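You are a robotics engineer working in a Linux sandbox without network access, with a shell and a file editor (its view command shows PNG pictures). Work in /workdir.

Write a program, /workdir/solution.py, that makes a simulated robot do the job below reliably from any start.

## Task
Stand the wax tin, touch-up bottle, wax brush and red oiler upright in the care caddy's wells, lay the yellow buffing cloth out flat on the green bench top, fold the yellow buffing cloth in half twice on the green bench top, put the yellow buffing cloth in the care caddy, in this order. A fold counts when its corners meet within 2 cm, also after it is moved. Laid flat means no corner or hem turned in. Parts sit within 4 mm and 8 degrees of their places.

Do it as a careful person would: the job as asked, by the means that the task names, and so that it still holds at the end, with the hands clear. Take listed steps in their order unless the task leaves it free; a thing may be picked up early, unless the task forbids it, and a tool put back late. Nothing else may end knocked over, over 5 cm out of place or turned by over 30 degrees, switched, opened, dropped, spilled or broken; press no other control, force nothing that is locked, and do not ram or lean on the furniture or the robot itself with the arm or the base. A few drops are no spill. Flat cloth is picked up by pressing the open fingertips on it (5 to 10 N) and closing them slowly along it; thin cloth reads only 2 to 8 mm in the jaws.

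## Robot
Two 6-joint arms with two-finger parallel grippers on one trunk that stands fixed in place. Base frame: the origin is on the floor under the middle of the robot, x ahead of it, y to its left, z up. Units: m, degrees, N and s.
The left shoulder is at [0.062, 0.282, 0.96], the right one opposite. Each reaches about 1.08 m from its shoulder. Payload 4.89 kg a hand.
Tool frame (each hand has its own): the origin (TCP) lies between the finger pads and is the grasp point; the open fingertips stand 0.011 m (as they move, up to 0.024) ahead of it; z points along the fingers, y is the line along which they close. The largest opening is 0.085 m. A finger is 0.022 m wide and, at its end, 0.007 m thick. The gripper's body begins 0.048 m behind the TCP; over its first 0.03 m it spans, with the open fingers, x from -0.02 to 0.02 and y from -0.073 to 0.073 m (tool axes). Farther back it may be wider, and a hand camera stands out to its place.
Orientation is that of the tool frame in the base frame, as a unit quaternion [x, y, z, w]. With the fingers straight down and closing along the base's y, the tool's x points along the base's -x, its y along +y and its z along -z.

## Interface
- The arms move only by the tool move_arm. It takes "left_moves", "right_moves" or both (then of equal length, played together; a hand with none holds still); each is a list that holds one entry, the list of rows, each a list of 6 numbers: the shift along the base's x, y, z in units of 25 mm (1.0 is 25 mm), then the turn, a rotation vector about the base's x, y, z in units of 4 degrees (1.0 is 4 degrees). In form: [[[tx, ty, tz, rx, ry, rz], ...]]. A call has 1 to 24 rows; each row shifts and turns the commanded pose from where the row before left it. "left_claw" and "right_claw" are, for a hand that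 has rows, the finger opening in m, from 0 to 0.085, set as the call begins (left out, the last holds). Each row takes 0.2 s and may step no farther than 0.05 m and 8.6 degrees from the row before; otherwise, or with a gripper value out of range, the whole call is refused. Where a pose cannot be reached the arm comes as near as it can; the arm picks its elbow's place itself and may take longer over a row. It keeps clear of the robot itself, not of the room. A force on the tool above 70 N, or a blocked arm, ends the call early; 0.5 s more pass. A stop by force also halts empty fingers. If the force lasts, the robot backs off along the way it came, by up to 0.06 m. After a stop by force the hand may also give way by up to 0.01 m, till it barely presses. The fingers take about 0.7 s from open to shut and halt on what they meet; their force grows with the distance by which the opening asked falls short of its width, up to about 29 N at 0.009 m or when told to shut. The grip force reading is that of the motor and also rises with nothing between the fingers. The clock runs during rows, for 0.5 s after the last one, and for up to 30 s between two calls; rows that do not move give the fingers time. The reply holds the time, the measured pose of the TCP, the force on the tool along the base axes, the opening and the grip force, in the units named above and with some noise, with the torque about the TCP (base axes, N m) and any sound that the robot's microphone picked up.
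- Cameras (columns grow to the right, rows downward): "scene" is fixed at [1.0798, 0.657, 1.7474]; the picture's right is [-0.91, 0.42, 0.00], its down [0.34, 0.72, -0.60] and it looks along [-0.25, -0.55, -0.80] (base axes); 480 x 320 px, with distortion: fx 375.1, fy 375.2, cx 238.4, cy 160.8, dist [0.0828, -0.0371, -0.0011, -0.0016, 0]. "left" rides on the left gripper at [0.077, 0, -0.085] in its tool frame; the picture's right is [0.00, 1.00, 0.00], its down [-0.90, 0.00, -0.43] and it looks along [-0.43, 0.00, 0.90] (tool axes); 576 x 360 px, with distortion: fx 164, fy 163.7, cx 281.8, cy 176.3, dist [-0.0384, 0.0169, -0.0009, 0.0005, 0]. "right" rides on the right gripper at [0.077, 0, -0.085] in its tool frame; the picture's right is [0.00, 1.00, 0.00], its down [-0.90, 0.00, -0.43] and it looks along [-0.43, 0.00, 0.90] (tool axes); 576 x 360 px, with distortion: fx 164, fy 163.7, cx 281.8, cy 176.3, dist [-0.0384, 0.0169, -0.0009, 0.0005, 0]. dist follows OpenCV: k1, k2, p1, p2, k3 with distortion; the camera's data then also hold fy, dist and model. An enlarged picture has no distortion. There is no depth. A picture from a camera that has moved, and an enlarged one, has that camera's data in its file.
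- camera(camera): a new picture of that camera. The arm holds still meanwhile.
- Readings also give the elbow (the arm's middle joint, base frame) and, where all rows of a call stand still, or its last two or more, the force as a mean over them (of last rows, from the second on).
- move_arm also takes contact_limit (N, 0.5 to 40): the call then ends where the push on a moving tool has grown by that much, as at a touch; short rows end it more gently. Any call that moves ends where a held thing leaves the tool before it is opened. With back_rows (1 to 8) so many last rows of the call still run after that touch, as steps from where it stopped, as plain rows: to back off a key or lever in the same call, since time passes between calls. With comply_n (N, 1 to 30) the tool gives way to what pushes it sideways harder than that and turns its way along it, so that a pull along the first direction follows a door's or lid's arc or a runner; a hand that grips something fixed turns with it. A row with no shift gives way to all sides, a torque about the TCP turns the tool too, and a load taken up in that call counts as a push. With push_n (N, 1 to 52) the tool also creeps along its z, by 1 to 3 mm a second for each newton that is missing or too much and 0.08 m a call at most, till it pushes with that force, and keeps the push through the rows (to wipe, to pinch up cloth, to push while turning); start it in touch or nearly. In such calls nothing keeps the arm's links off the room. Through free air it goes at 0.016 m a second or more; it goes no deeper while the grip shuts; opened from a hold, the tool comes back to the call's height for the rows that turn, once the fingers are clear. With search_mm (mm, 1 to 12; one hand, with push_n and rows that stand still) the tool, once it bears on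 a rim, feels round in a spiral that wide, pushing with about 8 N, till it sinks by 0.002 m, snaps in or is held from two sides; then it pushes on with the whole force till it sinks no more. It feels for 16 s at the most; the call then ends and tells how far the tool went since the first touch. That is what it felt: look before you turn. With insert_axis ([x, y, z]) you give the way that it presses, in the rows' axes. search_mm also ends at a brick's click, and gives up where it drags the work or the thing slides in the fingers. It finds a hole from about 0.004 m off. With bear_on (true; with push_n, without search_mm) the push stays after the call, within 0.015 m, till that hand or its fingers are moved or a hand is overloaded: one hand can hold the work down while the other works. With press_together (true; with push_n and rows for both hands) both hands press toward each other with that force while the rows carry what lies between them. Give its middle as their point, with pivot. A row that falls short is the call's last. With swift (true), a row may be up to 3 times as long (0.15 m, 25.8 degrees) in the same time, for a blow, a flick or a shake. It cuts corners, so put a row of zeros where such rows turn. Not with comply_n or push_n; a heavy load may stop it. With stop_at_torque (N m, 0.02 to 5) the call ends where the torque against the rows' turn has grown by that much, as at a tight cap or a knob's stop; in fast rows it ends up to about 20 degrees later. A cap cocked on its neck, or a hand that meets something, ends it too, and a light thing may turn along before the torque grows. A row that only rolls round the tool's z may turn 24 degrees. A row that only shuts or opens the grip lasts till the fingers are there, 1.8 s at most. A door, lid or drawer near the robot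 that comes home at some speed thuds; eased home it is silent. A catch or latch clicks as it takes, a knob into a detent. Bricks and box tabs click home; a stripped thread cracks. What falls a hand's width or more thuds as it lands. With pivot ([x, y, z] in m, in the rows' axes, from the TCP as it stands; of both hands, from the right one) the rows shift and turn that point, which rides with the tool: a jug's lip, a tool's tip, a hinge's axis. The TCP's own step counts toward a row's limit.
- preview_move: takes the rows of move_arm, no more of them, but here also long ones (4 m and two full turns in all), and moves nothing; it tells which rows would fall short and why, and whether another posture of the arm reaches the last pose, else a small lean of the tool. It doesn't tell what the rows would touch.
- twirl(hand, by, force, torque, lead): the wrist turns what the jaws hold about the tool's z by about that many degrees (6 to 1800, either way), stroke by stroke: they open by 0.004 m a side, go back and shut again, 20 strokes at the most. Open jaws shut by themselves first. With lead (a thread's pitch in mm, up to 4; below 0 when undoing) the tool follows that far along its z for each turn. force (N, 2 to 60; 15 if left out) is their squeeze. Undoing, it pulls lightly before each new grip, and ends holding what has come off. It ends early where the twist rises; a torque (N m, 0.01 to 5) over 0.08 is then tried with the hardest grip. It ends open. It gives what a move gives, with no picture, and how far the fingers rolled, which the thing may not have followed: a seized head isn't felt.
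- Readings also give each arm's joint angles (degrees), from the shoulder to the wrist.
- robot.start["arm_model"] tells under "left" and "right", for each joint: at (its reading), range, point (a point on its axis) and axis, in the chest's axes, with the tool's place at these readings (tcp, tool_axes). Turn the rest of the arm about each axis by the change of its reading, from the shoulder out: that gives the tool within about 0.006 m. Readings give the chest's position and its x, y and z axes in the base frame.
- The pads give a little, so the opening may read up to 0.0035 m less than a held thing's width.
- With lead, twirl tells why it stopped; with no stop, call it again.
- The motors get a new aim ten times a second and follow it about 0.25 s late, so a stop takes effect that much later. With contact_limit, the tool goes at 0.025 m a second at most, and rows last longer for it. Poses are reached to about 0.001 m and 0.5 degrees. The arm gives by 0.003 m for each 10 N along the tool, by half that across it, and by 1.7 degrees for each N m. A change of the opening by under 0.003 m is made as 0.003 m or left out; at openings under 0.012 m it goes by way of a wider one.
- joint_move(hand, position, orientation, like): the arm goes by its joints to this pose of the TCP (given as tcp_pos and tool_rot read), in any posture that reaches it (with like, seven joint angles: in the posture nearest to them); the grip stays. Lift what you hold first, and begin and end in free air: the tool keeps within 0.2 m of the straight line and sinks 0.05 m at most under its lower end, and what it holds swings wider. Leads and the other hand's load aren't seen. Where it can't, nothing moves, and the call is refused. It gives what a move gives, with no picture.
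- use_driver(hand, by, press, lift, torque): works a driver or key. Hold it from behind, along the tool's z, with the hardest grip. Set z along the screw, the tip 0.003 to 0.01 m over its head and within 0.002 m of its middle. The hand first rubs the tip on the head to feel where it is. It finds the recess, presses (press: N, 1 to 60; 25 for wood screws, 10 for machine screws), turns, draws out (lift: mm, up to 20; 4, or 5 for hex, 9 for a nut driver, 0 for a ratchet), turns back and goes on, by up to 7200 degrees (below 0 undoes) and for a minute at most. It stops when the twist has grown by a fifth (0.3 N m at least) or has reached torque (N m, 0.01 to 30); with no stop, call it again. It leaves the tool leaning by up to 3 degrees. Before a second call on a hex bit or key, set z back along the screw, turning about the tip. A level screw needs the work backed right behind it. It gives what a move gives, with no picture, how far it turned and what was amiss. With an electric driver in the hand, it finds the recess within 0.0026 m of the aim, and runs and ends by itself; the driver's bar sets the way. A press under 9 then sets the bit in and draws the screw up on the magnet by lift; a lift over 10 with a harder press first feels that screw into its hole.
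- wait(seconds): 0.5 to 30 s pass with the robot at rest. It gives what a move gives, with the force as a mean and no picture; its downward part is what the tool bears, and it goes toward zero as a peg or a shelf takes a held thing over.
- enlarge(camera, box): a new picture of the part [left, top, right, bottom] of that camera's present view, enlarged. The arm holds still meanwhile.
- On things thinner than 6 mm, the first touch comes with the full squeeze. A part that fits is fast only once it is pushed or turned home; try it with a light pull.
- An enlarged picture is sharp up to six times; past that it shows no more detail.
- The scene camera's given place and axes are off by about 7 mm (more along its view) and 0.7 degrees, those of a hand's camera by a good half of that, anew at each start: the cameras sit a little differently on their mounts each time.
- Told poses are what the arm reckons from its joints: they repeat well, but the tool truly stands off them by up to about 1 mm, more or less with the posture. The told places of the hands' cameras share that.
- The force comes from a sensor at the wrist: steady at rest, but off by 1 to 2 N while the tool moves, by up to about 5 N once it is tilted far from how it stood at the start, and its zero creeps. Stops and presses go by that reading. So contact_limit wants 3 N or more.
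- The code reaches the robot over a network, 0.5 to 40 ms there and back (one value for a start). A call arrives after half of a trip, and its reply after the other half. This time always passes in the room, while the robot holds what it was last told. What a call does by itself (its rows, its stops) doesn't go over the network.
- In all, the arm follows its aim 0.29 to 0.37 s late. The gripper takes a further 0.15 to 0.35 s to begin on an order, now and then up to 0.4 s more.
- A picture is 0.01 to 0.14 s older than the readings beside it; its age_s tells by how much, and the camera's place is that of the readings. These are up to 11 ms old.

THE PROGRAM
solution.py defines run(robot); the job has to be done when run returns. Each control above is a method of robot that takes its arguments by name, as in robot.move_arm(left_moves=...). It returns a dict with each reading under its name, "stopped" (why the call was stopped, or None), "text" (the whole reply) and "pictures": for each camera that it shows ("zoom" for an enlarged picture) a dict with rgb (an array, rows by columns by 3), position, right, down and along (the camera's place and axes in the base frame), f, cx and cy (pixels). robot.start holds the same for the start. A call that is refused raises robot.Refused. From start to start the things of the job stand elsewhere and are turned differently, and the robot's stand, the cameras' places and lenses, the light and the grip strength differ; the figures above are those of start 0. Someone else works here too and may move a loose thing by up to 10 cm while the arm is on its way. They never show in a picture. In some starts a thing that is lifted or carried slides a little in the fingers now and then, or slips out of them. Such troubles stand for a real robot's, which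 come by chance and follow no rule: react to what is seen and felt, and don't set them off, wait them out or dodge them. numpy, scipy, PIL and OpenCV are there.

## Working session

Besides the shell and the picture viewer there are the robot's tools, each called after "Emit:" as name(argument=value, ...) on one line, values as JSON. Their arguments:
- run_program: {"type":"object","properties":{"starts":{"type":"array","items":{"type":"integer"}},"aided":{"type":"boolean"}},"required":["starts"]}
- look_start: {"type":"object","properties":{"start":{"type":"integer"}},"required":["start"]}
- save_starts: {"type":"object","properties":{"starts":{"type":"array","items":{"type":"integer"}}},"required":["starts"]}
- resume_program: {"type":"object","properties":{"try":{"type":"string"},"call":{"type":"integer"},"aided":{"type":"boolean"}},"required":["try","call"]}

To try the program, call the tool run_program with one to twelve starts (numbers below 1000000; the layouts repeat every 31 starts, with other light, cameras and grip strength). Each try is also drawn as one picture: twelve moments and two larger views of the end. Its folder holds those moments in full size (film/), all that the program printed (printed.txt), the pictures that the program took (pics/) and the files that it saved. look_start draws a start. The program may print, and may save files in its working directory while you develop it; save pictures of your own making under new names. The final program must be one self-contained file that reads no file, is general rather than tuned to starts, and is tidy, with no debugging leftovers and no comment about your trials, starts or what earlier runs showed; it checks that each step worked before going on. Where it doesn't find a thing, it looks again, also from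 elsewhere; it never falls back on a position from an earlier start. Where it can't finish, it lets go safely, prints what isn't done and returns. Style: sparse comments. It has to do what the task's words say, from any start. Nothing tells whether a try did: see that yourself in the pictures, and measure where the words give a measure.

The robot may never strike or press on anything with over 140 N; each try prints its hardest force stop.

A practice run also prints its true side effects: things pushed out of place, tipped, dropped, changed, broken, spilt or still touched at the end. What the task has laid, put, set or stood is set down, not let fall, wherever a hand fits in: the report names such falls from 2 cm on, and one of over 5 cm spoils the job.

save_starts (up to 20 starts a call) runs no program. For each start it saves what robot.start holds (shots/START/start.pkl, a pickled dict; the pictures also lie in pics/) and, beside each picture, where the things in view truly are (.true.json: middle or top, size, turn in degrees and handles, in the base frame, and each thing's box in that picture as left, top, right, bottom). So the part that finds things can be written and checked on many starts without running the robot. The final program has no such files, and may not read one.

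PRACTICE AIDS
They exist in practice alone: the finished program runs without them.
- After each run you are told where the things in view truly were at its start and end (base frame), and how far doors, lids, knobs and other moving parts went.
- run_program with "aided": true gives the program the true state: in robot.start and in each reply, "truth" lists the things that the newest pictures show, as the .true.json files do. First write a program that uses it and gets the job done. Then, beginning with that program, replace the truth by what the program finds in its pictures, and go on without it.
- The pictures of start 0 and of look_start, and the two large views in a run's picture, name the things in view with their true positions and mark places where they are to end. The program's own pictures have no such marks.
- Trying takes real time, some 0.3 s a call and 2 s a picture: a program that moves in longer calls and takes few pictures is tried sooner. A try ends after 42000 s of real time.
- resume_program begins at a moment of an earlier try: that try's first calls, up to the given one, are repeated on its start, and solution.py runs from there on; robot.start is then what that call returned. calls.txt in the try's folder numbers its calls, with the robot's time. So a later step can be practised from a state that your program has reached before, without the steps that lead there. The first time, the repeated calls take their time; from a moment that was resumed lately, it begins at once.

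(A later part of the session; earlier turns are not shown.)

```bash
cd /workdir && cat dev/rough.py; python3 dev/rough.py 033; python3 dev/rough.py 030; bash dev/cl.sh 033 | sed -E 's/\[[0-9 ]+\] //g; s/ s[0-9]+ a[0-9.]+//g' | grep -E "^==| R" | cut -c1-130
```

```text
import sys,re,glob,math,numpy as np
rows=[]
for d in sorted(sum([glob.glob(f'runs/{r}_*') for r in sys.argv[1:]],[])):
    T=open(d+'/log.txt').read()
    if 'ITEMS DONE' not in T: continue
    st=None
    for l in T.split('ITEMS DONE')[1].split('\n'):
        w=l.split()
        if not w: continue
        if w[0]=='cloth':
            C=np.array(eval(l.strip()[6:l.strip().index(']]')+2])); o=float(re.search(r'\]\] ([\d.]+)',l).group(1))
            if st and st['k']==0: st['i']=np.argsort(C[:,1])[1:3]; st['k']=1
            elif st and st['k']==1: st['d']=np.linalg.norm((C[st['i'][0]]-C[st['i'][1]])[:2]); st['k']=2
        if w[0]=='taut':
            if st: st['T2']=float(w[1])
            elif float(w[1])>.315: st=dict(k=0,T=float(w[1]))
        if w[0]=='pinch' and st: st['w']=float(w[2])
        if w[0]=='TROUBLE': st=None
        if w[0]=='ROUND' and st: rows.append((st['d'],st['T'],st['w'],o)); st=None
print(' '.join('%d:T%d,w%.0f>%d'%(d/10+.5,T*100,w*1000,o*100) for d,T,w,o in sorted(rows)))
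1:T40,w7>43 1:T38,w4>40 1:T40,w4>39 1:T38,w3>71 1:T41,w6>39 1:T41,w2>78 2:T38,w2>80 2:T39,w3>65 3:T38,w3>76 3:T38,w4>51 3:T41,w5>39 3:T39,w4>34 4:T40,w6>45 4:T42,w5>36 4:T39,w3>34 5:T40,w3>84 5:T39,w3>54 5:T41,w4>41 5:T42,w3>89 5:T37,w4>80 5:T39,w12>65 6:T42,w3>90 6:T41,w2>93 6:T40,w6>68 6:T36,w3>74 6:T37,w2>78 7:T38,w3>63 7:T38,w3>75 7:T42,w2>93 8:T36,w8>36 8:T40,w2>74 9:T36,w6>66 10:T37,w2>63 11:T38,w4>83 16:T41,w2>93
2:T32,w3>88 4:T38,w8>64 4:T41,w4>83 5:T38,w3>48 5:T38,w4>71 5:T42,w3>77 5:T39,w2>84 7:T42,w7>84 7:T37,w4>63 8:T36,w4>35 9:T32,w2>83 11:T38,w3>66 15:T38,w3>80 16:T39,w2>66 19:T40,w4>71
== 125
 R0@201 o0.16 l12 H290 r4 H328 l3 H338 r4 H404 l3 T371 l2 T221 away 
 R1@310 o0.63 (4.9,276,0.71) l5 r2 T219 toward ob.68 
 R2@350 o0.92 b11 (13.6,334,0.94) l8 r3 T270 away b14 B 
 R3@383 o0.97 b7 (1.2,338,0.63) l3 r2 T276 toward ob.74 b4 B B B B 
 R4@445 o1.0 b3 
 R0@579 o0.19 l7 H195 r6 H303 l4 H331 r7 H427 l4 T422 l2 T258 away 
 R1@688 o0.93 b13 (2.1,327,0.64) l4 r2 T267 toward ob.76 b6 B B B B 
 R2@747 o1.0 b5 
 R0@773 o0.51 (2.7,337,0.64) l3 r7 T278 toward !arms would meet at [0.59 0.1  1.05] 
 R1@810 o0.17 l8 H212 r6 H219 l7 H275 r4 H274 l12 T266 away 
 R2@902 o0.35 l4 H283 r3 H340 l1 H425 r2 T422 l3 T246 away 
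 R3@994 o0.89 b22 (3.2,331,0.66) !ow['time_s']>CAP: raise RuntimeError('cap') !rror: cap real 4022 
== 126
 R0@149 o0.15 l8 H277 r3 H358 l5 H419 r4 T386 !corner is not where it was 
 R1@233 o0.51 (16.9,234,0.75) !corner is not where it was 
 R2@244 o0.51 (18.5,259,0.74) l3 !corner is not where it was 
 R3@264 o0.52 l2 H341 r12 H366 l4 T326 !cloth is not in view 
 R4@327 o0.25 l7 H218 r2 H391 l2 T421 l5 T243 away 
 R5@399 o0.36 l2 H391 r6 T384 l0 l4 T221 away 
 R6@460 o0.51 (12.3,298,0.82) l11 r6 T230 toward ob.50 !too much of cloth hangs over edge 
 R7@499 o0.27 l6 H238 r2 H384 l2 T400 l2 T278 away 
 R8@570 o0.74 (8.7,320,0.8) l5 r2 T262 toward ob.73 b12 B B B B 
 R9@633 o1.0 b17 (0.8,327,0.67) l6 r6 !row 2 (right hand): held thing left tool; commanded  
 R10@659 o0.2 l6 H204 r5 H228 l4 H270 r11 H327 l2 T311 away 
 R11@751 o0.35 !left hand cannot get at corner at [ 1.02 -0.05  0.74 
 R12@756 o0.35 l4 H313 r5 H354 l3 H324 r6 H350 l3 T360 l6 T242 away 
 R13@865 o0.66 (6.2,302,0.77) l6 r3 T234 toward ob.65 RD 
 R14@924 o0.85 b11 (4.5,326,0.7) l2 r2 T266 away 
 R15@950 o0.85 (3.4,322,0.69) l3 r5 T257 toward ob.77 b5 B B B B 
 R16@1012 o1.0 b5 
 FLAT o1.0 >first_f@1014  b5 !ow['time_s']>CAP: raise RuntimeError('cap') !rror: cap real 4337 
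== 127
 R0@172 o0.16 l6 H249 r2 H343 l2 H365 r2 T258 away 
 R1@245 o0.65 (14.5,212,0.67) l2 r2 !hands hold cloth too close together 
 R2@272 o0.21 l2 H330 r2 H404 l8 T400 l6 T213 away 
 R3@345 o0.68 (6.4,247,0.67) l8 r4 !hands hold cloth too close together 
 R4@372 o0.15 l8 H236 r4 H330 l4 H385 r3 T417 l2 T202 away 
 R5@464 o0.78 (3.3,267,0.64) l3 r4 T233 toward ob.69 b23 B B B B 
 R6@527 o0.97 b23 (2.0,324,0.63) l5 r2 T268 away 
 R7@553 o0.87 b40 (7.7,341,0.68) l3 r4 T288 toward ob.67 b3 B B B B 
 R8@615 o1.0 b6 
 R0@681 o0.48 (4.9,166,0.59) l2 r2 !hands hold cloth too close together 
 R1@708 o0.15 l6 H300 r2 H407 l2 T423 l3 T272 away 
 R2@780 o0.9 b14 (3.0,331,0.65) l3 r2 T263 toward ob.69 b21 B B B B 
 R3@842 o1.0 b22 (1.2,330,0.63) l2 r7 !row 2 (right hand): held thing left tool; commanded  
 R4@868 o0.2 l3 H289 r12 H420 l3 T418 l6 T251 away 
 R5@939 o0.39 l2 H389 r2 T362 l2 T274 away !ow['time_s']>CAP: raise RuntimeError('cap') !rror: cap real 4379 
== 130
 R0@258 o0.18 l6 H295 r3 H346 l4 H302 r8 H206 l4 T251 away 
 R1@350 o0.28 l4 H329 r2 H304 l5 H322 r4 H282 l3 T295 away 
 R2@441 o0.43 l8 H359 r2 H381 l9 T381 l2 T212 away 
 R3@513 o0.8 (8.4,295,0.65) l3 r2 T240 toward ob.71 b26 B B B B 
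 R4@575 o0.99 b26 (0.9,329,0.61) l3 r2 T276 away 
 R5@601 o0.88 b19 (5.2,328,0.65) l2 r2 T266 toward ob.74 b5 B B B B 
 R6@663 o1.0 b4 
 R0@738 o0.49 (12.8,162,0.9) l5 r2 !hands hold cloth too close together 
 R1@765 o0.16 l4 H166 r2 H362 l4 H400 r3 T398 l4 T240 away 
 R2@855 o0.34 l7 H385 r2 T398 !arms would meet at [0.7  0.11 0.79] !arms would meet at [ 0.65 -0.    0.82] !arms would meet at [ 0
== 133
 R0@115 o0.18 l4 H252 r2 H350 l3 H356 r2 H389 l2 T411 l2 T272 away 
 R1@225 o0.93 b17 (0.7,332,0.63) l2 r6 T278 toward ob.77 b3 B B B B 
 R2@287 o1.0 b3 
== 137
 R0@121 o0.17 l6 H276 r3 H382 l5 T365 l3 T267 away 
 R1@193 o0.74 (9.0,336,0.74) l2 r2 T277 toward ob.69 !right arm would touch something at [0.84 0.01 0.76] 
 R2@239 o0.73 (1.0,330,0.59) l2 r3 T284 away 
 R3@265 o0.59 (9.7,335,0.77) l7 r2 T261 toward ob.74 b17 B B B B 
 R4@327 o1.0 b16 (1.9,328,0.63) l2 r7 !row 2 (right hand): held thing left tool; commanded  
 R5@353 o0.19 l6 H277 r7 H387 l4 T382 l4 T238 away 
 R6@424 o0.4 l3 H374 r6 T373 l2 T245 away 
 R7@477 o0.78 (3.4,335,0.68) l2 r5 T279 toward ob.76 b4 B B B B 
 R8@539 o0.99 b5 
 R0@579 o0.51 (3.2,166,0.6) l4 r4 !hands hold cloth too close together 
 R1@606 o0.15 l7 H150 r6 H240 l4 H272 r6 H266 l6 T284 away 
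 R2@697 o0.31 l5 H280 r8 H266 l6 H426 r2 T411 l2 T219 away 
 R3@789 o0.93 b18 (1.3,330,0.64) l3 r3 T278 toward ob.75 b16 B B B B 
 R4@851 o1.0 b16 (1.0,333,0.64) l2 r3 T279 away b13 B 
 R5@884 o0.97 b5 (1.8,333,0.63) l3 r2 T271 toward ob.74 b3 B B B B !ow['time_s']>CAP: raise RuntimeError('cap') !rror: cap real 43
== 141
 R0@123 o0.17 l8 H235 r3 H373 l3 T370 l5 !hands hold cloth too close together 
 R1@195 o0.16 l4 H368 r2 T373 l4 T238 away 
 R2@247 o0.8 (4.4,293,0.66) l2 r3 T236 toward ob.73 b4 B B B B 
 R3@309 o1.0 b4 
 R0@375 o0.47 (12.0,166,0.9) l5 r5 !hands hold cloth too close together 
 R1@402 o0.14 l6 H251 r8 H321 l4 H395 r10 T385 l3 T212 away 
 R2@494 o0.75 (5.2,316,0.66) l2 r2 T263 toward ob.73 b4 B B B B 
 R3@556 o0.99 b4 
== 144
 R0@127 o0.17 l3 H308 r2 H354 l0 l4 H280 r4 H281 l8 T237 away 
 R1@226 o0.43 l2 H407 r3 T380 l3 T248 away 
 R2@278 o0.76 (9.2,320,0.72) l2 r6 T293 toward ob.61 b4 B B B B 
 R3@340 o1.0 b4 
== 146
 R0@119 o0.19 l6 H217 r2 H378 l11 T420 l3 !hands hold cloth too close together 
 R1@193 o0.15 l3 H423 r3 T391 l3 T208 away 
 R2@247 o0.54 (6.6,180,0.67) l9 r6 !hands hold cloth too close together 
 R3@274 o0.2 l4 H285 r4 H279 l6 H279 r3 H350 l4 T362 l8 T241 away 
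 R4@384 o0.36 l3 H381 r2 T397 l3 T214 away 
 R5@438 o0.65 (7.9,296,0.7) l2 r6 T243 toward ob.69 b35 B B B B 
 R6@503 o0.99 b36 (0.9,332,0.63) l3 r7 !row 2 (right hand): held thing left tool; commanded  
 R7@529 o0.17 l4 H233 r3 H393 l2 T405 l6 T242 away 
 R8@601 o0.45 l2 H384 r4 T409 l7 T255 away 
 R9@653 o0.43 l3 H388 r3 T409 l4 T242 away 
 R10@705 o0.39 l4 H245 r3 H410 l4 T413 l3 !hands hold cloth too close together 
 R11@780 o0.18 l8 H216 r4 H332 l4 H355 r5 H365 l2 T417 l4 T212 away 
 R12@891 o0.41 l4 H239 r8 H425 l7 T419 l7 !row 2 (left hand): held thing left tool; commanded p !h>.Trouble: row 2 (left hand): he
== 148
 R0@147 o0.15 l5 H246 r4 H323 l4 H293 r3 H394 l7 T387 l4 T250 away 
 R1@256 o0.83 (3.1,298,0.64) l5 r7 T231 toward ob.77 b5 B B B B 
 R2@315 o1.0 b4 
 R0@381 o0.48 (4.5,163,0.59) l2 r2 !hands hold cloth too close together 
 R1@408 o0.14 l3 H240 r4 H267 l3 H303 r10 H293 l6 T307 away 
 R2@500 o0.41 l7 H313 r3 H372 l2 T405 l1 l2 !hands hold cloth too close together 
 R3@581 o0.15 l4 H365 r2 T397 l3 T209 away 
 R4@636 o0.34 l8 H334 r3 H355 l6 H405 r3 T387 l3 T221 away 
 R5@727 o0.63 (6.2,215,0.67) l7 r2 T260 toward ob.76 b4 B B B B 
 R6@787 o1.0 b3 
== 153
 R0@182 o0.18 l3 H324 r2 H352 l3 H320 r2 H411 l3 T395 l12 T206 away 
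 R1@292 o0.65 (4.1,249,0.72) l2 r3 T275 toward ob.73 b3 B B B B 
 R2@359 o0.98 b3 
== 154
 R0@113 o0.22 l6 H312 r3 H373 l2 T402 l3 T217 away 
 R1@185 o0.84 (1.9,333,0.66) l2 r2 T277 toward ob.77 b5 B B B B 
 R2@247 o0.99 b5 
 R0@273 o0.48 (3.1,333,0.66) l3 r6 T266 toward ob.23 !too much of cloth hangs over edge 
 R1@309 o0.19 l4 H321 r2 H362 l6 H411 r2 T415 l5 T214 away 
 R2@400 o0.39 l6 H369 r3 T386 l3 T292 away 
 R3@453 o0.71 (4.4,326,0.74) l5 r2 T274 toward ob.77 b5 B B B B 
 R4@515 o1.0 b6 
```

```bash
cd /workdir; ls; wc -l src/*.py; cat src/h_cloth.py
```

```text
dev
pics
runs
shots
solution.py
src
start0
   82 src/a_base.py
  125 src/b_arm.py
  123 src/c_view.py
  247 src/d_rig.py
  283 src/e_see.py
  333 src/f_items.py
  101 src/g_clothsee.py
  426 src/h_cloth.py
  173 src/i_fold.py
   79 src/z_run.py
 1972 total


# ---------------------------------------------------------------- handling the cloth

JAW = .044
INSET = .032
PRESS = .0015 * UP  # the arm gives this much under about 5 N
ROUNDS = 24


def caddy_left(world):
    return caddy_points(world.caddy[None], cube(vec(0, 0), *CADDY_HALF), 0)[0, :, 1].max()


def work_middle(world):
    """Where the cloth is to lie flat: at the front of the bench, left of the caddy."""
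    return above((world.front + .2, min(max(caddy_left(world) + .26, .11), world.left - .2)), 0)


def holds(rig, hand):
    return .0012 < rig.width(hand) < .018


def need_hold(rig, *hands):
    for hand in hands:
        if not holds(rig, hand):
            raise Trouble(f'the cloth is not in the {hand} hand')


def survey(rig, spot=None, half=.25, hand='left'):
    """Look down on the cloth, from elsewhere if it is not wholly in view; gives the picture and the outline."""
    spot = work_middle(rig.world) if spot is None else spot
    if not holds(rig, OTHER[hand]):
        rig.park(OTHER[hand])
    rig.rise([hand], .12)
    for _ in range(3):
        eye = vec(min(spot[0] + .02, .95), SIDE[hand] * np.clip(SIDE[hand] * spot[1], 0, .5), BENCH_Z + .14 + half / 2)
        rig.reach(hand, pointing(hand, eye, 0), .085)
        view = rig.picture(hand, cube(spot, half, half, 0))
        try:
            P = outline(view)
            if view.shows(P).all():
                break
        except Trouble:
            pass
        P = outline(rig.picture(hand))
        spot, half = (P.min(0) + P.max(0)) / 2, half + .04
    else:
        raise Trouble('the cloth is not wholly in view')
    show_cloth(rig, view, P)  #DEV
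    return view, P


def on_cloth(point, yaw, lean, jaw):
    """The pose with both fingertips on the bench, either side of a point."""
    R = tool(yaw, lean)
    edge = .0095 * np.clip(lean / 10, -1, 1) * R[:, 0]
    return above(point, .001) - edge - tip(jaw) * R[:, 2], R


def corner_pose(rig, hand, corner, facing, jaw=JAW, inset=INSET):
    """Astride the hem that runs most nearly along a heading, clear of the corner's tip, the outer finger just off it."""
    half = np.clip(corner.angle / 2, 20, 45)
    insets = {side: np.clip(run - .012, INSET, inset) for side, run in corner.runs.items()}
    options = [(abs(wrap(yaw - facing)) / 2 + abs(lean) - 1500 * insets[side], side, yaw, lean) for side in insets
               for lean in range(-39, 40, 3) for yaw in azimuth(corner.inward) + side * half + vec(0, 180)]
    for _, side, yaw, lean in sorted(options):
        hem = azimuth(corner.inward) + side * half
        pose = on_cloth(corner.point + insets[side] * heading(hem) + (jaw / 2 - .002) * heading(hem - 90 * side), yaw, lean, jaw)
        if (reachable(hand, pose, 20) and reachable(hand, shifted(pose, .125 * UP), 12)
                and rig.world.clearance(arm_balls(hand, pose, jaw)) > .003
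                and not (holds(rig, OTHER[hand]) and min(rig.room(hand, shifted(pose, z * UP)) for z in (0, .04, .09)) < .016)):
            return pose
    raise Trouble(f'the {hand} hand cannot get at the corner at {corner.point.round(2)}')


def line_pose(rig, hand, point, along, jaw):
    """Astride a line, as upright as the arm allows."""
    for lean in range(0, 40, 2):
        for yaw in sorted(azimuth(along) + vec(0, 180), key=lambda yaw: abs(wrap(yaw - radial(hand, point)))):
            pose = on_cloth(point, yaw, lean, jaw)
            if (reachable(hand, pose) and reachable(hand, shifted(pose, .2 * UP), 10)
                    and rig.world.clearance(arm_balls(hand, pose, jaw)) > .003):
                return pose
    raise Trouble(f'the {hand} hand cannot get at the cloth')


def closer_look(rig, hand, corner):
    view = rig.picture(hand, cube(corner.point, .06, .06, 0))
    P = outline(view)
    if norm(P - corner.point).min() > .03:
        raise Trouble('the corner is not where it was')
    near = [c for c in corners_of(view, P) if norm(c.point - corner.point) < .035]
    corner = min(near, key=lambda c: c.flaw + norm(c.point - corner.point) / .015,
                 default=corner._replace(point=P[np.argmin(norm(P - corner.point))]))
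    show_corner(rig, hand, view, corner)  #DEV
    return corner


def touch_down(rig, poses, jaw):
    """Set the fingertips on the cloth; gives the poses at which they met it."""
    rig.move({hand: [shifted(pose, .05 * UP), shifted(pose, .012 * UP)] for hand, pose in poses.items()},
             .14, dict.fromkeys(poses, jaw))
    for hand, pose in poses.items():
        rig.move({hand: [shifted(pose, -.006 * UP)]}, touch=4)
    return {hand: (rig.pose(hand)[0] - pose[0])[2] * UP for hand, pose in poses.items()}


def press_and_close(rig, poses, jaw):
    """Press the open fingertips on the cloth, close them along it and try the hold with a short lift."""
    touch_down(rig, poses, jaw)
    rig.still(dict.fromkeys(poses, jaw), 1, push_n=7)
    rig.still(dict.fromkeys(poses, 0), 3, push_n=7)
    note('   pinch', *['%s %.4f lean %.0f' % (h, rig.width(h), angle(p[1][:, 2], -UP)) for h, p in poses.items()])  #DEV
    with suppress(Trouble):
        rig.rise(poses, .016, speed=.05)
        return all(holds(rig, hand) for hand in poses)
    note('TROUBLE lost on trial lift')  #DEV
    return False


def pinch(rig, hand, corner, facing, inset=INSET):
    """Take a corner, with a larger bite after each miss; gives the corner as last seen."""
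    for jaw in (JAW, .054, .066):
        rig.rise([hand], .085)
        rig.reach(hand, shifted(corner_pose(rig, hand, corner, facing, jaw, inset), .09 * UP), .07)
        corner = closer_look(rig, hand, corner)._replace(runs=corner.runs)
        if press_and_close(rig, {hand: corner_pose(rig, hand, corner, facing, jaw, inset)}, jaw):
            return corner
        rig.still({hand: jaw})
    raise Trouble('the corner will not be pinched')


def let_go(rig, *hands, jaw=JAW):
    rig.still({hand: jaw for hand in hands}, 4)
    rig.rise(hands, .09, speed=.15)


def slide(rig, paths, jaw):
    """Press fingertips on the cloth and lead them through poses; a hand that holds it lets go only in its turn."""
    depth = {}
    for hand, path in paths.items():
        if holds(rig, hand):
            let_go(rig, hand, jaw=.05)
        rig.reach(hand, shifted(path[0], .07 * UP), jaw)
        depth.update(touch_down(rig, {hand: path[0]}, jaw))
    note('   slide', {h: (round(depth[h][2] * 1000, 1), rig.now[h + '_wrist_force'][2], round(norm(attitude(h, p[-1])[1]))) for h, p in paths.items()})  #DEV
    rig.move({hand: [shifted(pose, depth[hand] - PRESS) for pose in path] for hand, path in paths.items()}, .05, rest=1)
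    note('   slid', {h: rig.now[h + '_wrist_force'] for h in paths})  #DEV
    rig.rise(paths, .07, speed=.15)


def carry(rig, stops, speed=.2):
    """Lead the holding hands through stops: for each hand a list of (fingertip point, yaw)."""
    rig.move({hand: [pointing(hand, *stop) for stop in path] for hand, path in stops.items()}, speed)
    need_hold(rig, *stops)


def carry_between(rig, middles, length, speed=.15):
    """The same for both hands side by side, a length apart."""
    carry(rig, {hand: [(middle + vec(0, s * length / 2, 0), rig.yaw(hand)) for middle in middles]
                for hand, s in SIDE.items()}, speed)


def stretch(rig):
    """Hold the cloth up between the hands and draw it just taut; gives the span."""
    middle = work_middle(rig.world) + (-.03, 0, .35)
    rig.rise(SIDE, .06)
    line, start = rig.tips('left') - rig.tips('right'), (rig.tips('left') + rig.tips('right')) / 2
    length, slant = norm(line), azimuth(line)
    slack = np.clip(length - .01, min(length, .2), .3)
    carry(rig, {hand: [(start + t * (middle - start) + s * (length + t * (slack - length)) / 2 * heading(slant + t * (90 - slant)),
                        rig.yaw(hand) + t * (90 - slant)) for t in (.25, .5, .75, 1)] for hand, s in SIDE.items()})
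    rig.move({hand: [pointing(hand, middle + vec(0, s * .21, 0), rig.yaw(hand))] for hand, s in SIDE.items()}, .007, touch=3)
    need_hold(rig, *SIDE)
    length = norm(rig.tips('left') - rig.tips('right'))
    note('   taut %.3f' % length, rig.width('left'), rig.width('right'), 'yaws %.0f %.0f' % (rig.yaw('left'), rig.yaw('right')), 'F', rig.now['left_wrist_force'][1], rig.now['right_wrist_force'][1])  #DEV
    show_cloth(rig)  #DEV
    if length < .19:
        raise Trouble('the hands hold the cloth too close together')
    return length - .006


def hanging_length(rig, hand):
    """How far the cloth hangs below a hand, seen from the other one."""
    top = rig.tips(hand)
    view = rig.picture(OTHER[hand])
    rays = view.ray(yellow_contour(view))
    level = unit((top - view.pos) * (1, 1, 0))
    heights = view.pos[2] + rays[:, 2] * ((top - view.pos) @ level) / np.maximum(rays @ level, .1)
    return float(np.clip(top[2] - heights.min(), .15, .46))


def take_tip(rig, hand, spot, way, facing, inset=INSET):
    """Look round a spot and pinch the corner that sticks out farthest along a way."""
    rig.rise([hand], .1)
    for _ in range(3):
        rig.reach(hand, pointing(hand, above(spot + (.02, 0, 0) + .02 * way, .16), 0), .085)
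        view = rig.picture(hand, cube(spot, .14, .14, 0))
        P = outline(view)
        spot = P[np.argmax(P @ way)]
        if view.shows(cube(spot, .015, .015, 0)).all():
            break
    tips = [c for c in corners_of(view, P) if (spot - c.point) @ way < .07 and c.inward @ way < 0]
    keep(view, tips, None, 'tip')  #DEV
    corner = max(tips, key=lambda c: c.point @ way / .012 - c.flaw, default=Corner(spot, -way))
    note('   runs', corner.runs, round(corner.angle))  #DEV
    return pinch(rig, hand, corner, facing, inset)


def draw_out(rig, corner):
    """Hang the cloth up, trail it and take its end, hand over hand, till opposite corners are held.

    The left hand takes the end last, well beside its tip, so that the two corners that hang down come apart.
    """
    hand = 'left'
    corner = pinch(rig, hand, corner, azimuth(corner.inward) + 30)
    for last in (False, False, False, True):
        way = vec(0, SIDE[hand], 0)
        spot = above((rig.world.front + .15, min(work_middle(rig.world)[1] - .14 * SIDE[hand], .32)), 0)
        yaw = wrap(rig.yaw(hand) + azimuth(-way) - azimuth(corner.inward))
        watch = spot + (-.22, 0, .24) - .16 * way
        rig.rise([hand], .12)
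        rig.reach(OTHER[hand], (watch, tool(azimuth(spot - watch), 65)), .085)
        rig.move({hand: [pointing(hand, above(spot, .48), yaw)]}, rest=2)
        need_hold(rig, hand)
        length = hanging_length(rig, hand)
        note('   hangs %.3f' % length, hand)  #DEV
        show_cloth(rig)  #DEV
        whole = last or hand == 'right' and length > .365
        stops = [(0, length + .01), (.08, length - .05), (.22, length - .1), (.3, max(length - .22, .06))]
        carry(rig, {hand: [(above(spot + ahead * way, height), yaw) for ahead, height in stops]}, .16)
        if not whole:
            carry(rig, {hand: [(above(spot + .3 * way, .012), yaw)]})
            let_go(rig, hand)
            rig.park(hand)
        hand = OTHER[hand]
        if whole:
            return take_tip(rig, hand, spot + .06 * way, -way, -30, .08)
        corner = take_tip(rig, hand, spot + .06 * way, -way, -60 * SIDE[hand])


def take_hem(rig, length):
    """Lay the cloth down doubled over the held diagonal and move the left hand to its far corner."""
    middle = work_middle(rig.world)
    carry_between(rig, [middle + (x, 0, z) for x, z in ((0, .29), (-.06, .21), (-.14, .05), (-.14, .008))], length)
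    let_go(rig, 'left')
    show_cloth(rig)  #DEV
    take_tip(rig, 'left', middle, vec(1, 0, 0), -135)


def lay_away(rig, length):
    """With a hem taut between the hands, draw the cloth over the front edge onto the bench."""
    edge = above((rig.world.front, work_middle(rig.world)[1]), 0)
    carry_between(rig, [edge + (x, 0, z) for x, z in ((-.04, .345), (-.04, .26), (.335, .008))], length)
    show_cloth(rig)  #DEV
    let_go(rig, *SIDE)


def lay_toward(rig, length):
    """Trail the cloth toward the front edge and let the held hem drop over it, so that the pinches open."""
    edge = above((rig.world.front, work_middle(rig.world)[1]), 0)
    far = min(np.sqrt(1.06 ** 2 - (edge[1] - length / 2 + .42) ** 2) + .06 - edge[0], .37)
    carry_between(rig, [edge + (far, 0, .345)], length, .18)
    rig.call('wait', seconds=1.)
    carry_between(rig, [edge + (x, 0, z) for x, z in ((far, .325), (far - .12, .25), (.02, .04), (-.04, .005))], length, .2)
    show_cloth(rig)  #DEV
    let_go(rig, 'left', jaw=.05)
    P = survey(rig, work_middle(rig.world) - (.04, 0, 0))[1]
    note('   on bench %.2f' % (area(np.maximum(P, (edge[0], -9, 0))) / CLOTH ** 2))  #DEV
    if area(np.maximum(P, (edge[0], -9, 0))) < .52 * CLOTH ** 2:
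        raise Trouble('too much of the cloth hangs over the edge')
    draw_back(rig, P)


def inner_points(P):
    """A raster of points over an outline, and how far inside it each lies."""
    points = grid(*[np.arange(low, high + .001, .004) for low, high in zip(P.min(0), P.max(0))]).reshape(-1, 3)
    polygon = P[::3, :2].astype(np.float32)
    return points, np.array([cv2.pointPolygonTest(polygon, (x, y), True) for x, y, _ in points])


def draw_back(rig, P):
    """Press the fingertips on the far corners and draw the cloth clear of the front edge."""
    points, inside = inner_points(P)
    left, right = [points[np.argmax(points @ (1, s, 0) + 9 * np.minimum(inside, .028))] for s in SIDE.values()]
    if norm(left - right) < .14:
        raise Trouble('the far hem is bunched up')
    paths, middle = {}, max((left[1] + right[1]) / 2, caddy_left(rig.world) + CLOTH / 2 + .015)
    for (hand, s), here in zip(SIDE.items(), (left, right)):
        there = vec(rig.world.front + CLOTH, middle + s * (norm(left - right) + .001) / 2, 0)
        options = ([on_cloth(point - (0, s * inward, 0), radial(hand, there), lean, .03) for point in np.linspace(here, there, 4)]
                   for inward in (0, .02, .04, .06) for lean in range(0, 50, 3))
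        paths[hand] = next((path for path in options if reachable(hand, shifted(path[-1], .07 * UP))
                            and min(rig.world.clearance(arm_balls(hand, pose, .03)) for pose in path) > .006), None)
        if not paths[hand]:
            raise Trouble(f'the {hand} hand cannot draw the cloth back')
    slide(rig, paths, .03)


def stroke_out(rig, corner, inward):
    """Stroke outward just above the cloth and press its corner, which may have curled up."""
    hand = 'left' if corner[1] > 0 else 'right'
    yaw = radial(hand, corner) + wrap(azimuth(inward) + 90 - radial(hand, corner), 180)
    end = pointing(hand, above(corner + .008 * inward, .001), yaw)
    start = shifted(end, .06 * inward)
    rig.park(OTHER[hand])
    rig.rise([hand], .06)
    depth = touch_down(rig, {hand: start}, 0)[hand]
    rig.move({hand: [shifted(start, depth + .003 * UP), shifted(end, depth + .003 * UP), shifted(end, depth - PRESS)]}, .05, rest=8)
    rig.rise([hand], .06)


def hem_pairs(rig, corners, shortest):
    """Pairs of corners (left hand's, right hand's) that may end one hem, likeliest first."""
    pairs = []
    for a, b in product(corners, corners):
        line = a.point - b.point
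        way = np.sign(cross(line, a.inward + b.inward)[2])
        if shortest < norm(line) < CLOTH + .03 and 10 < azimuth(line) < 150:
            try:
                poses = [corner_pose(rig, hand, c, azimuth(-SIDE[hand] * line)) for hand, c in zip(SIDE, (a, b))]
            except Trouble:
                continue
            if gap(*[arm_balls(hand, pose, .07) for hand, pose in zip(SIDE, poses)]) > .025:
                square = (angle(a.inward, heading(azimuth(-line) - 45 * way))
                          + angle(b.inward, heading(azimuth(line) + 45 * way)))
                askew = sum(abs(R[:, 1] @ unit(line)) for _, R in poses)
                remote = max(a.point[0], b.point[0]) - rig.world.front
                pairs.append((a.flaw + b.flaw + (abs(CLOTH - norm(line)) + remote) / .05 + square / 40 + 2 * askew + way, a, b))
    note('   pairs', [(round(float(p[0]), 1), int(1000 * norm(p[1].point - p[2].point)), round(float(p[1].point[0] + p[2].point[0]) / 2, 2)) for p in sorted(pairs, key=lambda pair: pair[0])[:3]])  #DEV
    return [pair[1:] for pair in sorted(pairs, key=lambda pair: pair[0])]


def bring_home(rig, hand):
    """Lift the held cloth clear of everything and lower it onto the free part of the bench."""
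    middle = work_middle(rig.world)
    rig.rise([hand], .2, speed=.15)
    stops = above(rig.tips(hand), .46), middle + .46 * UP, middle + .28 * UP, middle + (0, SIDE[hand] * .08, .015)
    carry(rig, {hand: [(stop, rig.yaw(hand)) for stop in stops]}, .16)


def give_up_hold(rig):
    """Let go of the cloth where it lies safe, and draw both hands back."""
    held = [hand for hand in SIDE if holds(rig, hand)]
    keeper = next((hand for hand in held if rig.tips(hand)[2] > BENCH_Z + .1 or rig.tips(hand)[0] < rig.world.front - .02), None)
    for hand in sorted(SIDE, key=lambda hand: hand == keeper):
        if hand == keeper:
            with suppress(Trouble):
                bring_home(rig, hand)
        with suppress(Trouble):
            rig.still({hand: max(rig.width(hand), JAW)}, 4)
            rig.park(hand)


def fetch(rig):
    """Bring back a cloth that has come to lie in the caddy or beside it, out of the left hand's reach."""
    world = rig.world
    P = survey(rig, in_caddy(world.caddy, 0, TRAY_ROW, BENCH_Z), .3, 'right')[1]
    spots, inside = inner_points(P)
    room = np.minimum(np.maximum(world.caddy_distance(spots), -world.tray_distance(spots)), distance_to_posts(world, spots, None) / 2)
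    spot = spots[np.argmax(np.minimum(inside, room - .015))]
    pose = shifted(line_pose(rig, 'right', spot, heading(world.caddy[2] + 90), .06), (ground(world, 'wax tin', spot) - BENCH_Z) * UP)
    rig.reach('right', shifted(pose, .12 * UP), .06)
    if not press_and_close(rig, {'right': pose}, .06):
        raise Trouble('the cloth will not be pinched')
    bring_home(rig, 'right')
    let_go(rig, 'right')


def inspect(rig):
    """Look at the cloth; if it lies open, draw it clear of the front edge and stroke out its corners."""
    view, P = survey(rig)
    if area(P) > .7 * CLOTH ** 2 and P[:, 0].min() < rig.world.front + .005:
        note('   redraw')  #DEV
        draw_back(rig, P)
        view, P = survey(rig)
    Q = quadrangle(P)
    if Q is not None and area(P) > .93 * CLOTH ** 2:
        misfit(P, CLOTH, CLOTH)  #DEV
        rough = Q if area(P) > .97 * CLOTH ** 2 else Q[bluntness(P, Q) > .008]
        for corner in rough[np.argsort(-rough[:, 1])]:
            note('   brush')  #DEV
            stroke_out(rig, corner, unit(Q.mean(0) - corner))
        if len(rough):
            view, P = survey(rig)
    return view, P


def spread(rig):
    """Lay the cloth out flat: roughly at first, then in passes from its two near corners."""
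    mishaps = passes = 0
    for attempt in range(ROUNDS):
        try:
            view, P = inspect(rig)
            note('ROUND', attempt, 'call', rig.n)  #DEV
            if misfit(P, CLOTH, CLOTH) < 1.1:
                return
            corners = corners_of(view, P)
            promising = area(P) > .6 * CLOTH ** 2 and passes < 7 and mishaps < 3
            pairs = hem_pairs(rig, corners[:8], .3 if passes else .2) if promising else []
            if pairs:
                a, b = pairs[mishaps // 2 % len(pairs)]
                pinch(rig, 'left', a, azimuth(b.point - a.point))
                pinch(rig, 'right', b, azimuth(a.point - b.point))
                passes += 1
            elif corners:
                draw_out(rig, corners[mishaps % len(corners)])
                passes = 0
            else:
                raise Trouble('the cloth shows no corner')
            length = stretch(rig)
            if length > (.315 if pairs else .29):
                take_hem(rig, length)
                passes, length = 0, stretch(rig)
            note('   lay', 'toward' if passes % 2 else 'away')  #DEV
            # Laying away turns the cloth over, which brings up what is tucked under.
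            (lay_toward if passes % 2 else lay_away)(rig, length)
            mishaps = 0
        except Trouble:
            note('TROUBLE', __import__('sys').exc_info()[1])  #DEV
            give_up_hold(rig)
            mishaps += 1
            if mishaps > 6:
                raise
    raise Trouble('the cloth does not lie flat')
```

```bash
cd /workdir; cat src/i_fold.py src/z_run.py
```

```text
# ---------------------------------------------------------------- folding and stowing

HALF = CLOTH / 2
SPLAY, SKEW, CARRY_LEAN = 8, 9, 42
SHELF_JAW, BITE, SIDE_INSET = .036, .026, .02
CREEP = .005  # how far the top half draws back as the folded cloth is laid in the tray


def in_order(Q):
    """Corners from the near right one on, anticlockwise."""
    return np.roll(Q, -np.argmin(Q[:, 0] + Q[:, 1]), 0)


def first_fold(rig, Q, jaw=.05):
    """Pinch both ends of the line that halves the cloth, lift it and lay it down with the halves trailing."""
    a, b, c, d = in_order(Q)
    middle, line = above(Q.mean(0), 0), (c + d - a - b) / 2
    poses = {hand: line_pose(rig, hand, middle + s * (line / 2 - .016 * unit(line)), line, jaw) for hand, s in SIDE.items()}
    note('   fold', {h: (p[0][:2].round(2).tolist(), round(attitude(h, p)[0]), round(norm(attitude(h, p)[1]))) for h, p in poses.items()})  #DEV
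    for hand, pose in poses.items():
        rig.reach(hand, shifted(pose, .09 * UP), jaw)
    if not press_and_close(rig, poses, jaw):
        raise Trouble('the fold line will not be pinched')
    edge, T = above((rig.world.front, max(caddy_left(rig.world) + .22, .08)), 0), turn(UP, 90 - azimuth(line))
    stops = [edge + (x, 0, z) for x, z in ((-.07, HALF + .025), (-.07, HALF - .05), (HALF + .03, .006))]
    paths = {hand: [(stop + T @ (p - middle), T @ R) for stop in stops] for hand, (p, R) in poses.items()}
    rig.move({hand: [shifted(poses[hand], (HALF + .025) * UP), path[0]] for hand, path in paths.items()}, .12, rest=3)
    show_cloth(rig)  #DEV
    need_hold(rig, *SIDE)
    rig.move({hand: path[1:] for hand, path in paths.items()}, .1)
    let_go(rig, *SIDE, jaw=.03)


def check_fold(Q, width):
    """Judge by the sides of a fold whose corners lie at the front how well these meet."""
    right, _, left, near = sides(in_order(Q))
    note('   gap %.0f' % (1000 * np.hypot(2 * (max(left, right) - HALF), near - width)), (sides(in_order(Q)) * 1000).round())  #DEV
    if np.hypot(2 * (max(left, right) - HALF), near - width) > .018:
        raise Trouble('the corners of the fold do not meet')


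def turn_strip(rig, Q):
    """Turn the folded strip end-on to the front edge, its closed side to the left and a little behind."""
    check_fold(Q, CLOTH)
    a, b, c, d = in_order(Q)
    start, slant = Q.mean(0), azimuth(c + d - a - b)
    goal = above((rig.world.front + HALF + .025, max(caddy_left(rig.world) + .14, .04)), 0)
    stops = [(start + (goal - start) * (min(2 * t, 1), t * t, 0), slant + t * (180 - SKEW - slant)) for t in np.linspace(0, 1, 7)]
    slide(rig, {'left': [on_cloth(middle + .12 * heading(course), course - 180, 20, .03) for middle, course in stops],
                'right': [pointing('right', middle - .12 * heading(course), course - 180) for middle, course in stops]}, .03)


def level(hand, point, lean, jaw=0., yaw=0.):
    """Fingers closing up and down, pitched to point away from the robot, with the lower one's tip at a point."""
    R = turn(UP, yaw) @ turn(heading(-90), lean) @ tool(-90 * SIDE[hand], SPLAY)
    return point + jaw / 2 * SIDE[hand] * R[:, 1] - tip(jaw) * R[:, 2], R


def make_shelf(rig, hand, y):
    """Hold the lower finger against the front edge, flush with the bench and as level as the arm allows."""
    edge = above((rig.world.front - .004, y), -.002)
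    lean = next((lean for lean in range(84, 50, -2) if reachable(hand, level(hand, edge, lean, SHELF_JAW), slack=-2)), 50)
    edge -= .012 * np.cos(np.radians(lean)) * UP
    rig.reach(hand, level(hand, edge + (-.06, .08 * SIDE[hand], .15), 30, SHELF_JAW), SHELF_JAW)
    rig.move({hand: [level(hand, edge + (-.05, .03 * SIDE[hand], .03), lean - 6, SHELF_JAW),
                     level(hand, edge + (-.012, 0, 0), lean, SHELF_JAW)]})
    rig.move({hand: [level(hand, edge, lean, SHELF_JAW)]}, touch=4)


def grip_faces(rig, hand):
    show_cloth(rig)  #DEV
    keep(rig.picture(hand, cube(rig.tips(hand) - (0, .04 * SIDE[hand], .02), .06, .1, .04)), tag='level')  #DEV
    rig.still({hand: 0}, 3)
    note('   level grip', rig.width(hand))  #DEV
    need_hold(rig, hand)


def feed(rig, spot, handle):
    """Slide the cloth onto the right hand's lower finger till a spot of it is at the tip, and grip."""
    make_shelf(rig, 'right', spot[1])
    shift = vec(rig.world.front - .005 - spot[0], 0, 0)
    slide(rig, {'left': [on_cloth(point, 0, 0, .05) for point in (handle, handle + shift)]}, .05)
    grip_faces(rig, 'right')


def second_fold(rig, Q):
    """Take the strip's near end by its faces, lay the strip out and bring that end back over it."""
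    a, b, _, d = in_order(Q)
    across, lengthwise, apart = unit(d - a), unit(b - a), HALF - 2 * SIDE_INSET
    spot = a + SIDE_INSET * across + BITE * lengthwise
    note('   skew %.1f' % (90 - azimuth(across)))  #DEV
    feed(rig, spot, (a + d) / 2 + .075 * lengthwise)
    pull = (spot - Q.mean(0)) * apart * max(across[0], 0) / (Q.mean(0) - spot)[0]
    make_shelf(rig, 'left', (spot + apart * across + pull)[1])
    rig.move({'right': [shifted(rig.pose('right'), pull)]}, .03)
    grip_faces(rig, 'left')

    def lead(right, along, stops, speed):
        yaw = azimuth(along) - azimuth(across)
        rig.move({hand: [level(hand, right + (hand == 'left') * apart * along + (x, 0, z), lean, yaw=yaw) for x, z, lean in stops]
                  for hand in SIDE}, speed, rest=1)
        show_cloth(rig)  #DEV
        need_hold(rig, *SIDE)

    right = above((rig.world.front, spot[1]), 0)
    lead(right, heading(90), ((-.01, .05, 58), (.05, .22, 30), (.05, .34, 25), (-.04, .34, 25)), .15)
    lead(right, heading(90), ((-.04, .26, 25), (.28, .1, 30), (.19, .125, 30)), .13)
    near = {hand: closer_look(rig, hand, Corner(right + (.02, apart / 2 + s * HALF / 2, 0), heading(-45 * s))).point
            for hand, s in SIDE.items()}
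    along = unit(near['left'] - near['right'])
    goal = above(near['right'] + (SIDE_INSET - CREEP) * along + (BITE - CREEP) * cross(along, UP), 0)
    lead(goal, along, ((.07, .075, 45), (0, .018, 58)), .08)
    rig.still(dict.fromkeys(SIDE, .02), 3)
    rig.move({hand: [shifted(rig.pose(hand), vec(*by)) for by in ((-.04, 0, .01), (-.04, 0, .08))] for hand in SIDE}, .1)


def turn_stack(rig, Q):
    """Turn the folded cloth till its own four corners, the near right ones, point at the front edge."""
    check_fold(Q, HALF)
    stack, middle = in_order(Q)[0], Q.mean(0)
    twist = wrap(180 + SPLAY - azimuth(stack - middle))
    goal = above((rig.world.front + norm(stack - middle) + .005, max(middle[1], caddy_left(rig.world) + .13)), 0)
    slide(rig, {'left': [on_cloth(middle, -twist, 0, .07), on_cloth(goal, 0, 0, .07)]}, .07)


def tray_path(rig, start):
    """The best way from a pose to trail the hanging cloth along a diagonal of the tray and draw back.

    The fingers stay leant to the same side throughout, so that the cloth's weight keeps its layers together.
    They come down steeply at first, which opens the side corners out before these land.
    """
    middle = in_caddy(rig.world.caddy, 0, TRAY_ROW, FLOOR_Z)
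    half = HALF / np.sqrt(2)
    hang = 2 * half - .035
    options = [(abs(wrap(yaw - 180 - radial('right', middle))) / 4 - lean, yaw, lean)
               for yaw in rig.world.caddy[2] + vec(45, 135, 225, 315) for lean in range(10, 41, 5)]
    for _, yaw, last in sorted(options):
        end = middle + (hang - half - .002) * heading(yaw) + .014 * UP
        stops = [(hang - .02, hang + .09, CARRY_LEAN), (hang - .02, hang + .02, CARRY_LEAN), (hang - .06, hang - .04, CARRY_LEAN),
                 (hang - .065, .075, CARRY_LEAN), (.06, .055, 35), (0, 0, last), (-.02, .035, last), (-.02, .1, last)]
        path = [(end - back * heading(yaw) + height * UP - tip(0) * R[:, 2], R)
                for back, height, lean in stops for R in [tool(yaw - 90, lean, yaw + 180)]]
        if (reachable('right', path[1], 12) and rig.world.clearance(arm_balls('right', path[-3], .03)) > .002
                and not rig.fault(rig.track({'right': path}, .24, {'right': start}), {'right': .03})):
            note('   tray way %.0f (%.0f) lean %d' % (wrap(yaw - rig.world.caddy[2]), yaw, last))  #DEV
            return path
    raise Trouble('the right hand cannot bring the cloth into the caddy')


def stow(rig, Q):
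    """Take the cloth's four corners by their faces and trail it into the tray."""
    stack = Q[np.argmin(Q[:, 0])]
    spot = stack + (.035, .004, 0)
    feed(rig, spot, (stack + 3 * Q.mean(0)) / 4)
    rig.park('left')
    rig.move({'right': [level('right', above((rig.world.front + x, spot[1]), z), lean) for x, z, lean in
                        ((0, .04, 80), (.03, .14, 50), (.08, .28, CARRY_LEAN))]}, .12)
    show_cloth(rig)  #DEV
    path = tray_path(rig, rig.pose('right'))
    need_hold(rig, 'right')
    rig.move({'right': path[:2]}, .15, rest=3)
    need_hold(rig, 'right')
    rig.move({'right': path[2:-2]}, .1)
    show_cloth(rig)  #DEV
    rig.still({'right': .03}, 4)
    rig.move({'right': path[-2:]}, .1, skip=['caddy'])
    view = survey(rig, in_caddy(rig.world.caddy, 0, TRAY_ROW, BENCH_Z), .16, 'right')[0]
    P = outline(view, .012)
    note('   in tray %.0f misfit %.1f' % (1000 * rig.world.tray_distance(P).max(), misfit(P, HALF, HALF)))  #DEV
    if rig.world.tray_distance(P).max() > .01 or misfit(P, HALF, HALF) > 3:
        raise Trouble('the cloth does not lie folded in the tray')


# ---------------------------------------------------------------- the job

# each step with the rectangle that the cloth has to show before it
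CLOTH_STEPS = ((first_fold, CLOTH, CLOTH), (turn_strip, HALF, CLOTH), (second_fold, HALF, CLOTH),
               (turn_stack, HALF, HALF), (stow, HALF, HALF))


def fill_wells(rig):
    find_items(rig.world, look_over(rig))
    for name in ITEMS:
        stand_in_well(rig, name)
    del rig.world.posts['cloth']


def cloth_step(rig, step, short, long):
    """Do a step if the cloth has the right shape, and again if a mishap has left it as it lay."""
    before = None
    for _ in range(3):
        P = survey(rig)[1]
        if before is not None and P[:, 0].min() < rig.world.front + .003:
            slide(rig, {'left': [on_cloth(P.mean(0) + (x, 0, 0), 0, 10, .07) for x in (.02, .08)]}, .07)
            P = survey(rig)[1]
        note('STEP', step.__name__, rig.n)  #DEV
        if misfit(P, short, long) > 1.7 or before is not None and bluntness(P - P.mean(0), before - before.mean(0)).max() > .04:
            raise Trouble('the cloth does not lie as it should')
        before = quadrangle(P)
        try:
            return step(rig, before)
        except Trouble as trouble:
            note('TROUBLE', trouble)  #DEV
            give_up_hold(rig)
    raise Trouble('the cloth cannot be folded and stowed')


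def fold_and_stow(rig):
    """Whenever the cloth comes out wrong, begin again by spreading it."""
    for attempt in range(6):
        try:
            if attempt and not within_left_reach(rig):
                fetch(rig)
            spread(rig)
            note('FLAT', rig.n)  #DEV
            for step, short, long in CLOTH_STEPS:
                if step is turn_stack:
                    look_over(rig)
                cloth_step(rig, step, short, long)
            note('STOWED', rig.n)  #DEV
            return
        except Trouble as trouble:
            note('TROUBLE', trouble)  #DEV
            last = trouble
            give_up_hold(rig)
    raise last


def within_left_reach(rig):
    with suppress(Trouble):
        P = survey(rig)[1]
        return rig.world.caddy_distance(P).min() > 0 and P[:, 1].mean() > -.08
    return False


def run(robot):
    rig = Rig(robot)
    try:
        for hand in SIDE:
            rig.calibrate(hand)
        fill_wells(rig)
        note('ITEMS DONE', rig.n, rig.now['time_s'])  #DEV
        fold_and_stow(rig)
    except Trouble as trouble:
        missing = [name for name in ITEMS if name not in rig.world.seated]
        print(f'Stopped because {trouble}. Not done:', *[f'standing the {name} in its well;' for name in missing],
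              'folding the cloth and putting it in the caddy.')
    for hand in SIDE:
        with suppress(Trouble):
            rig.park(hand)
```

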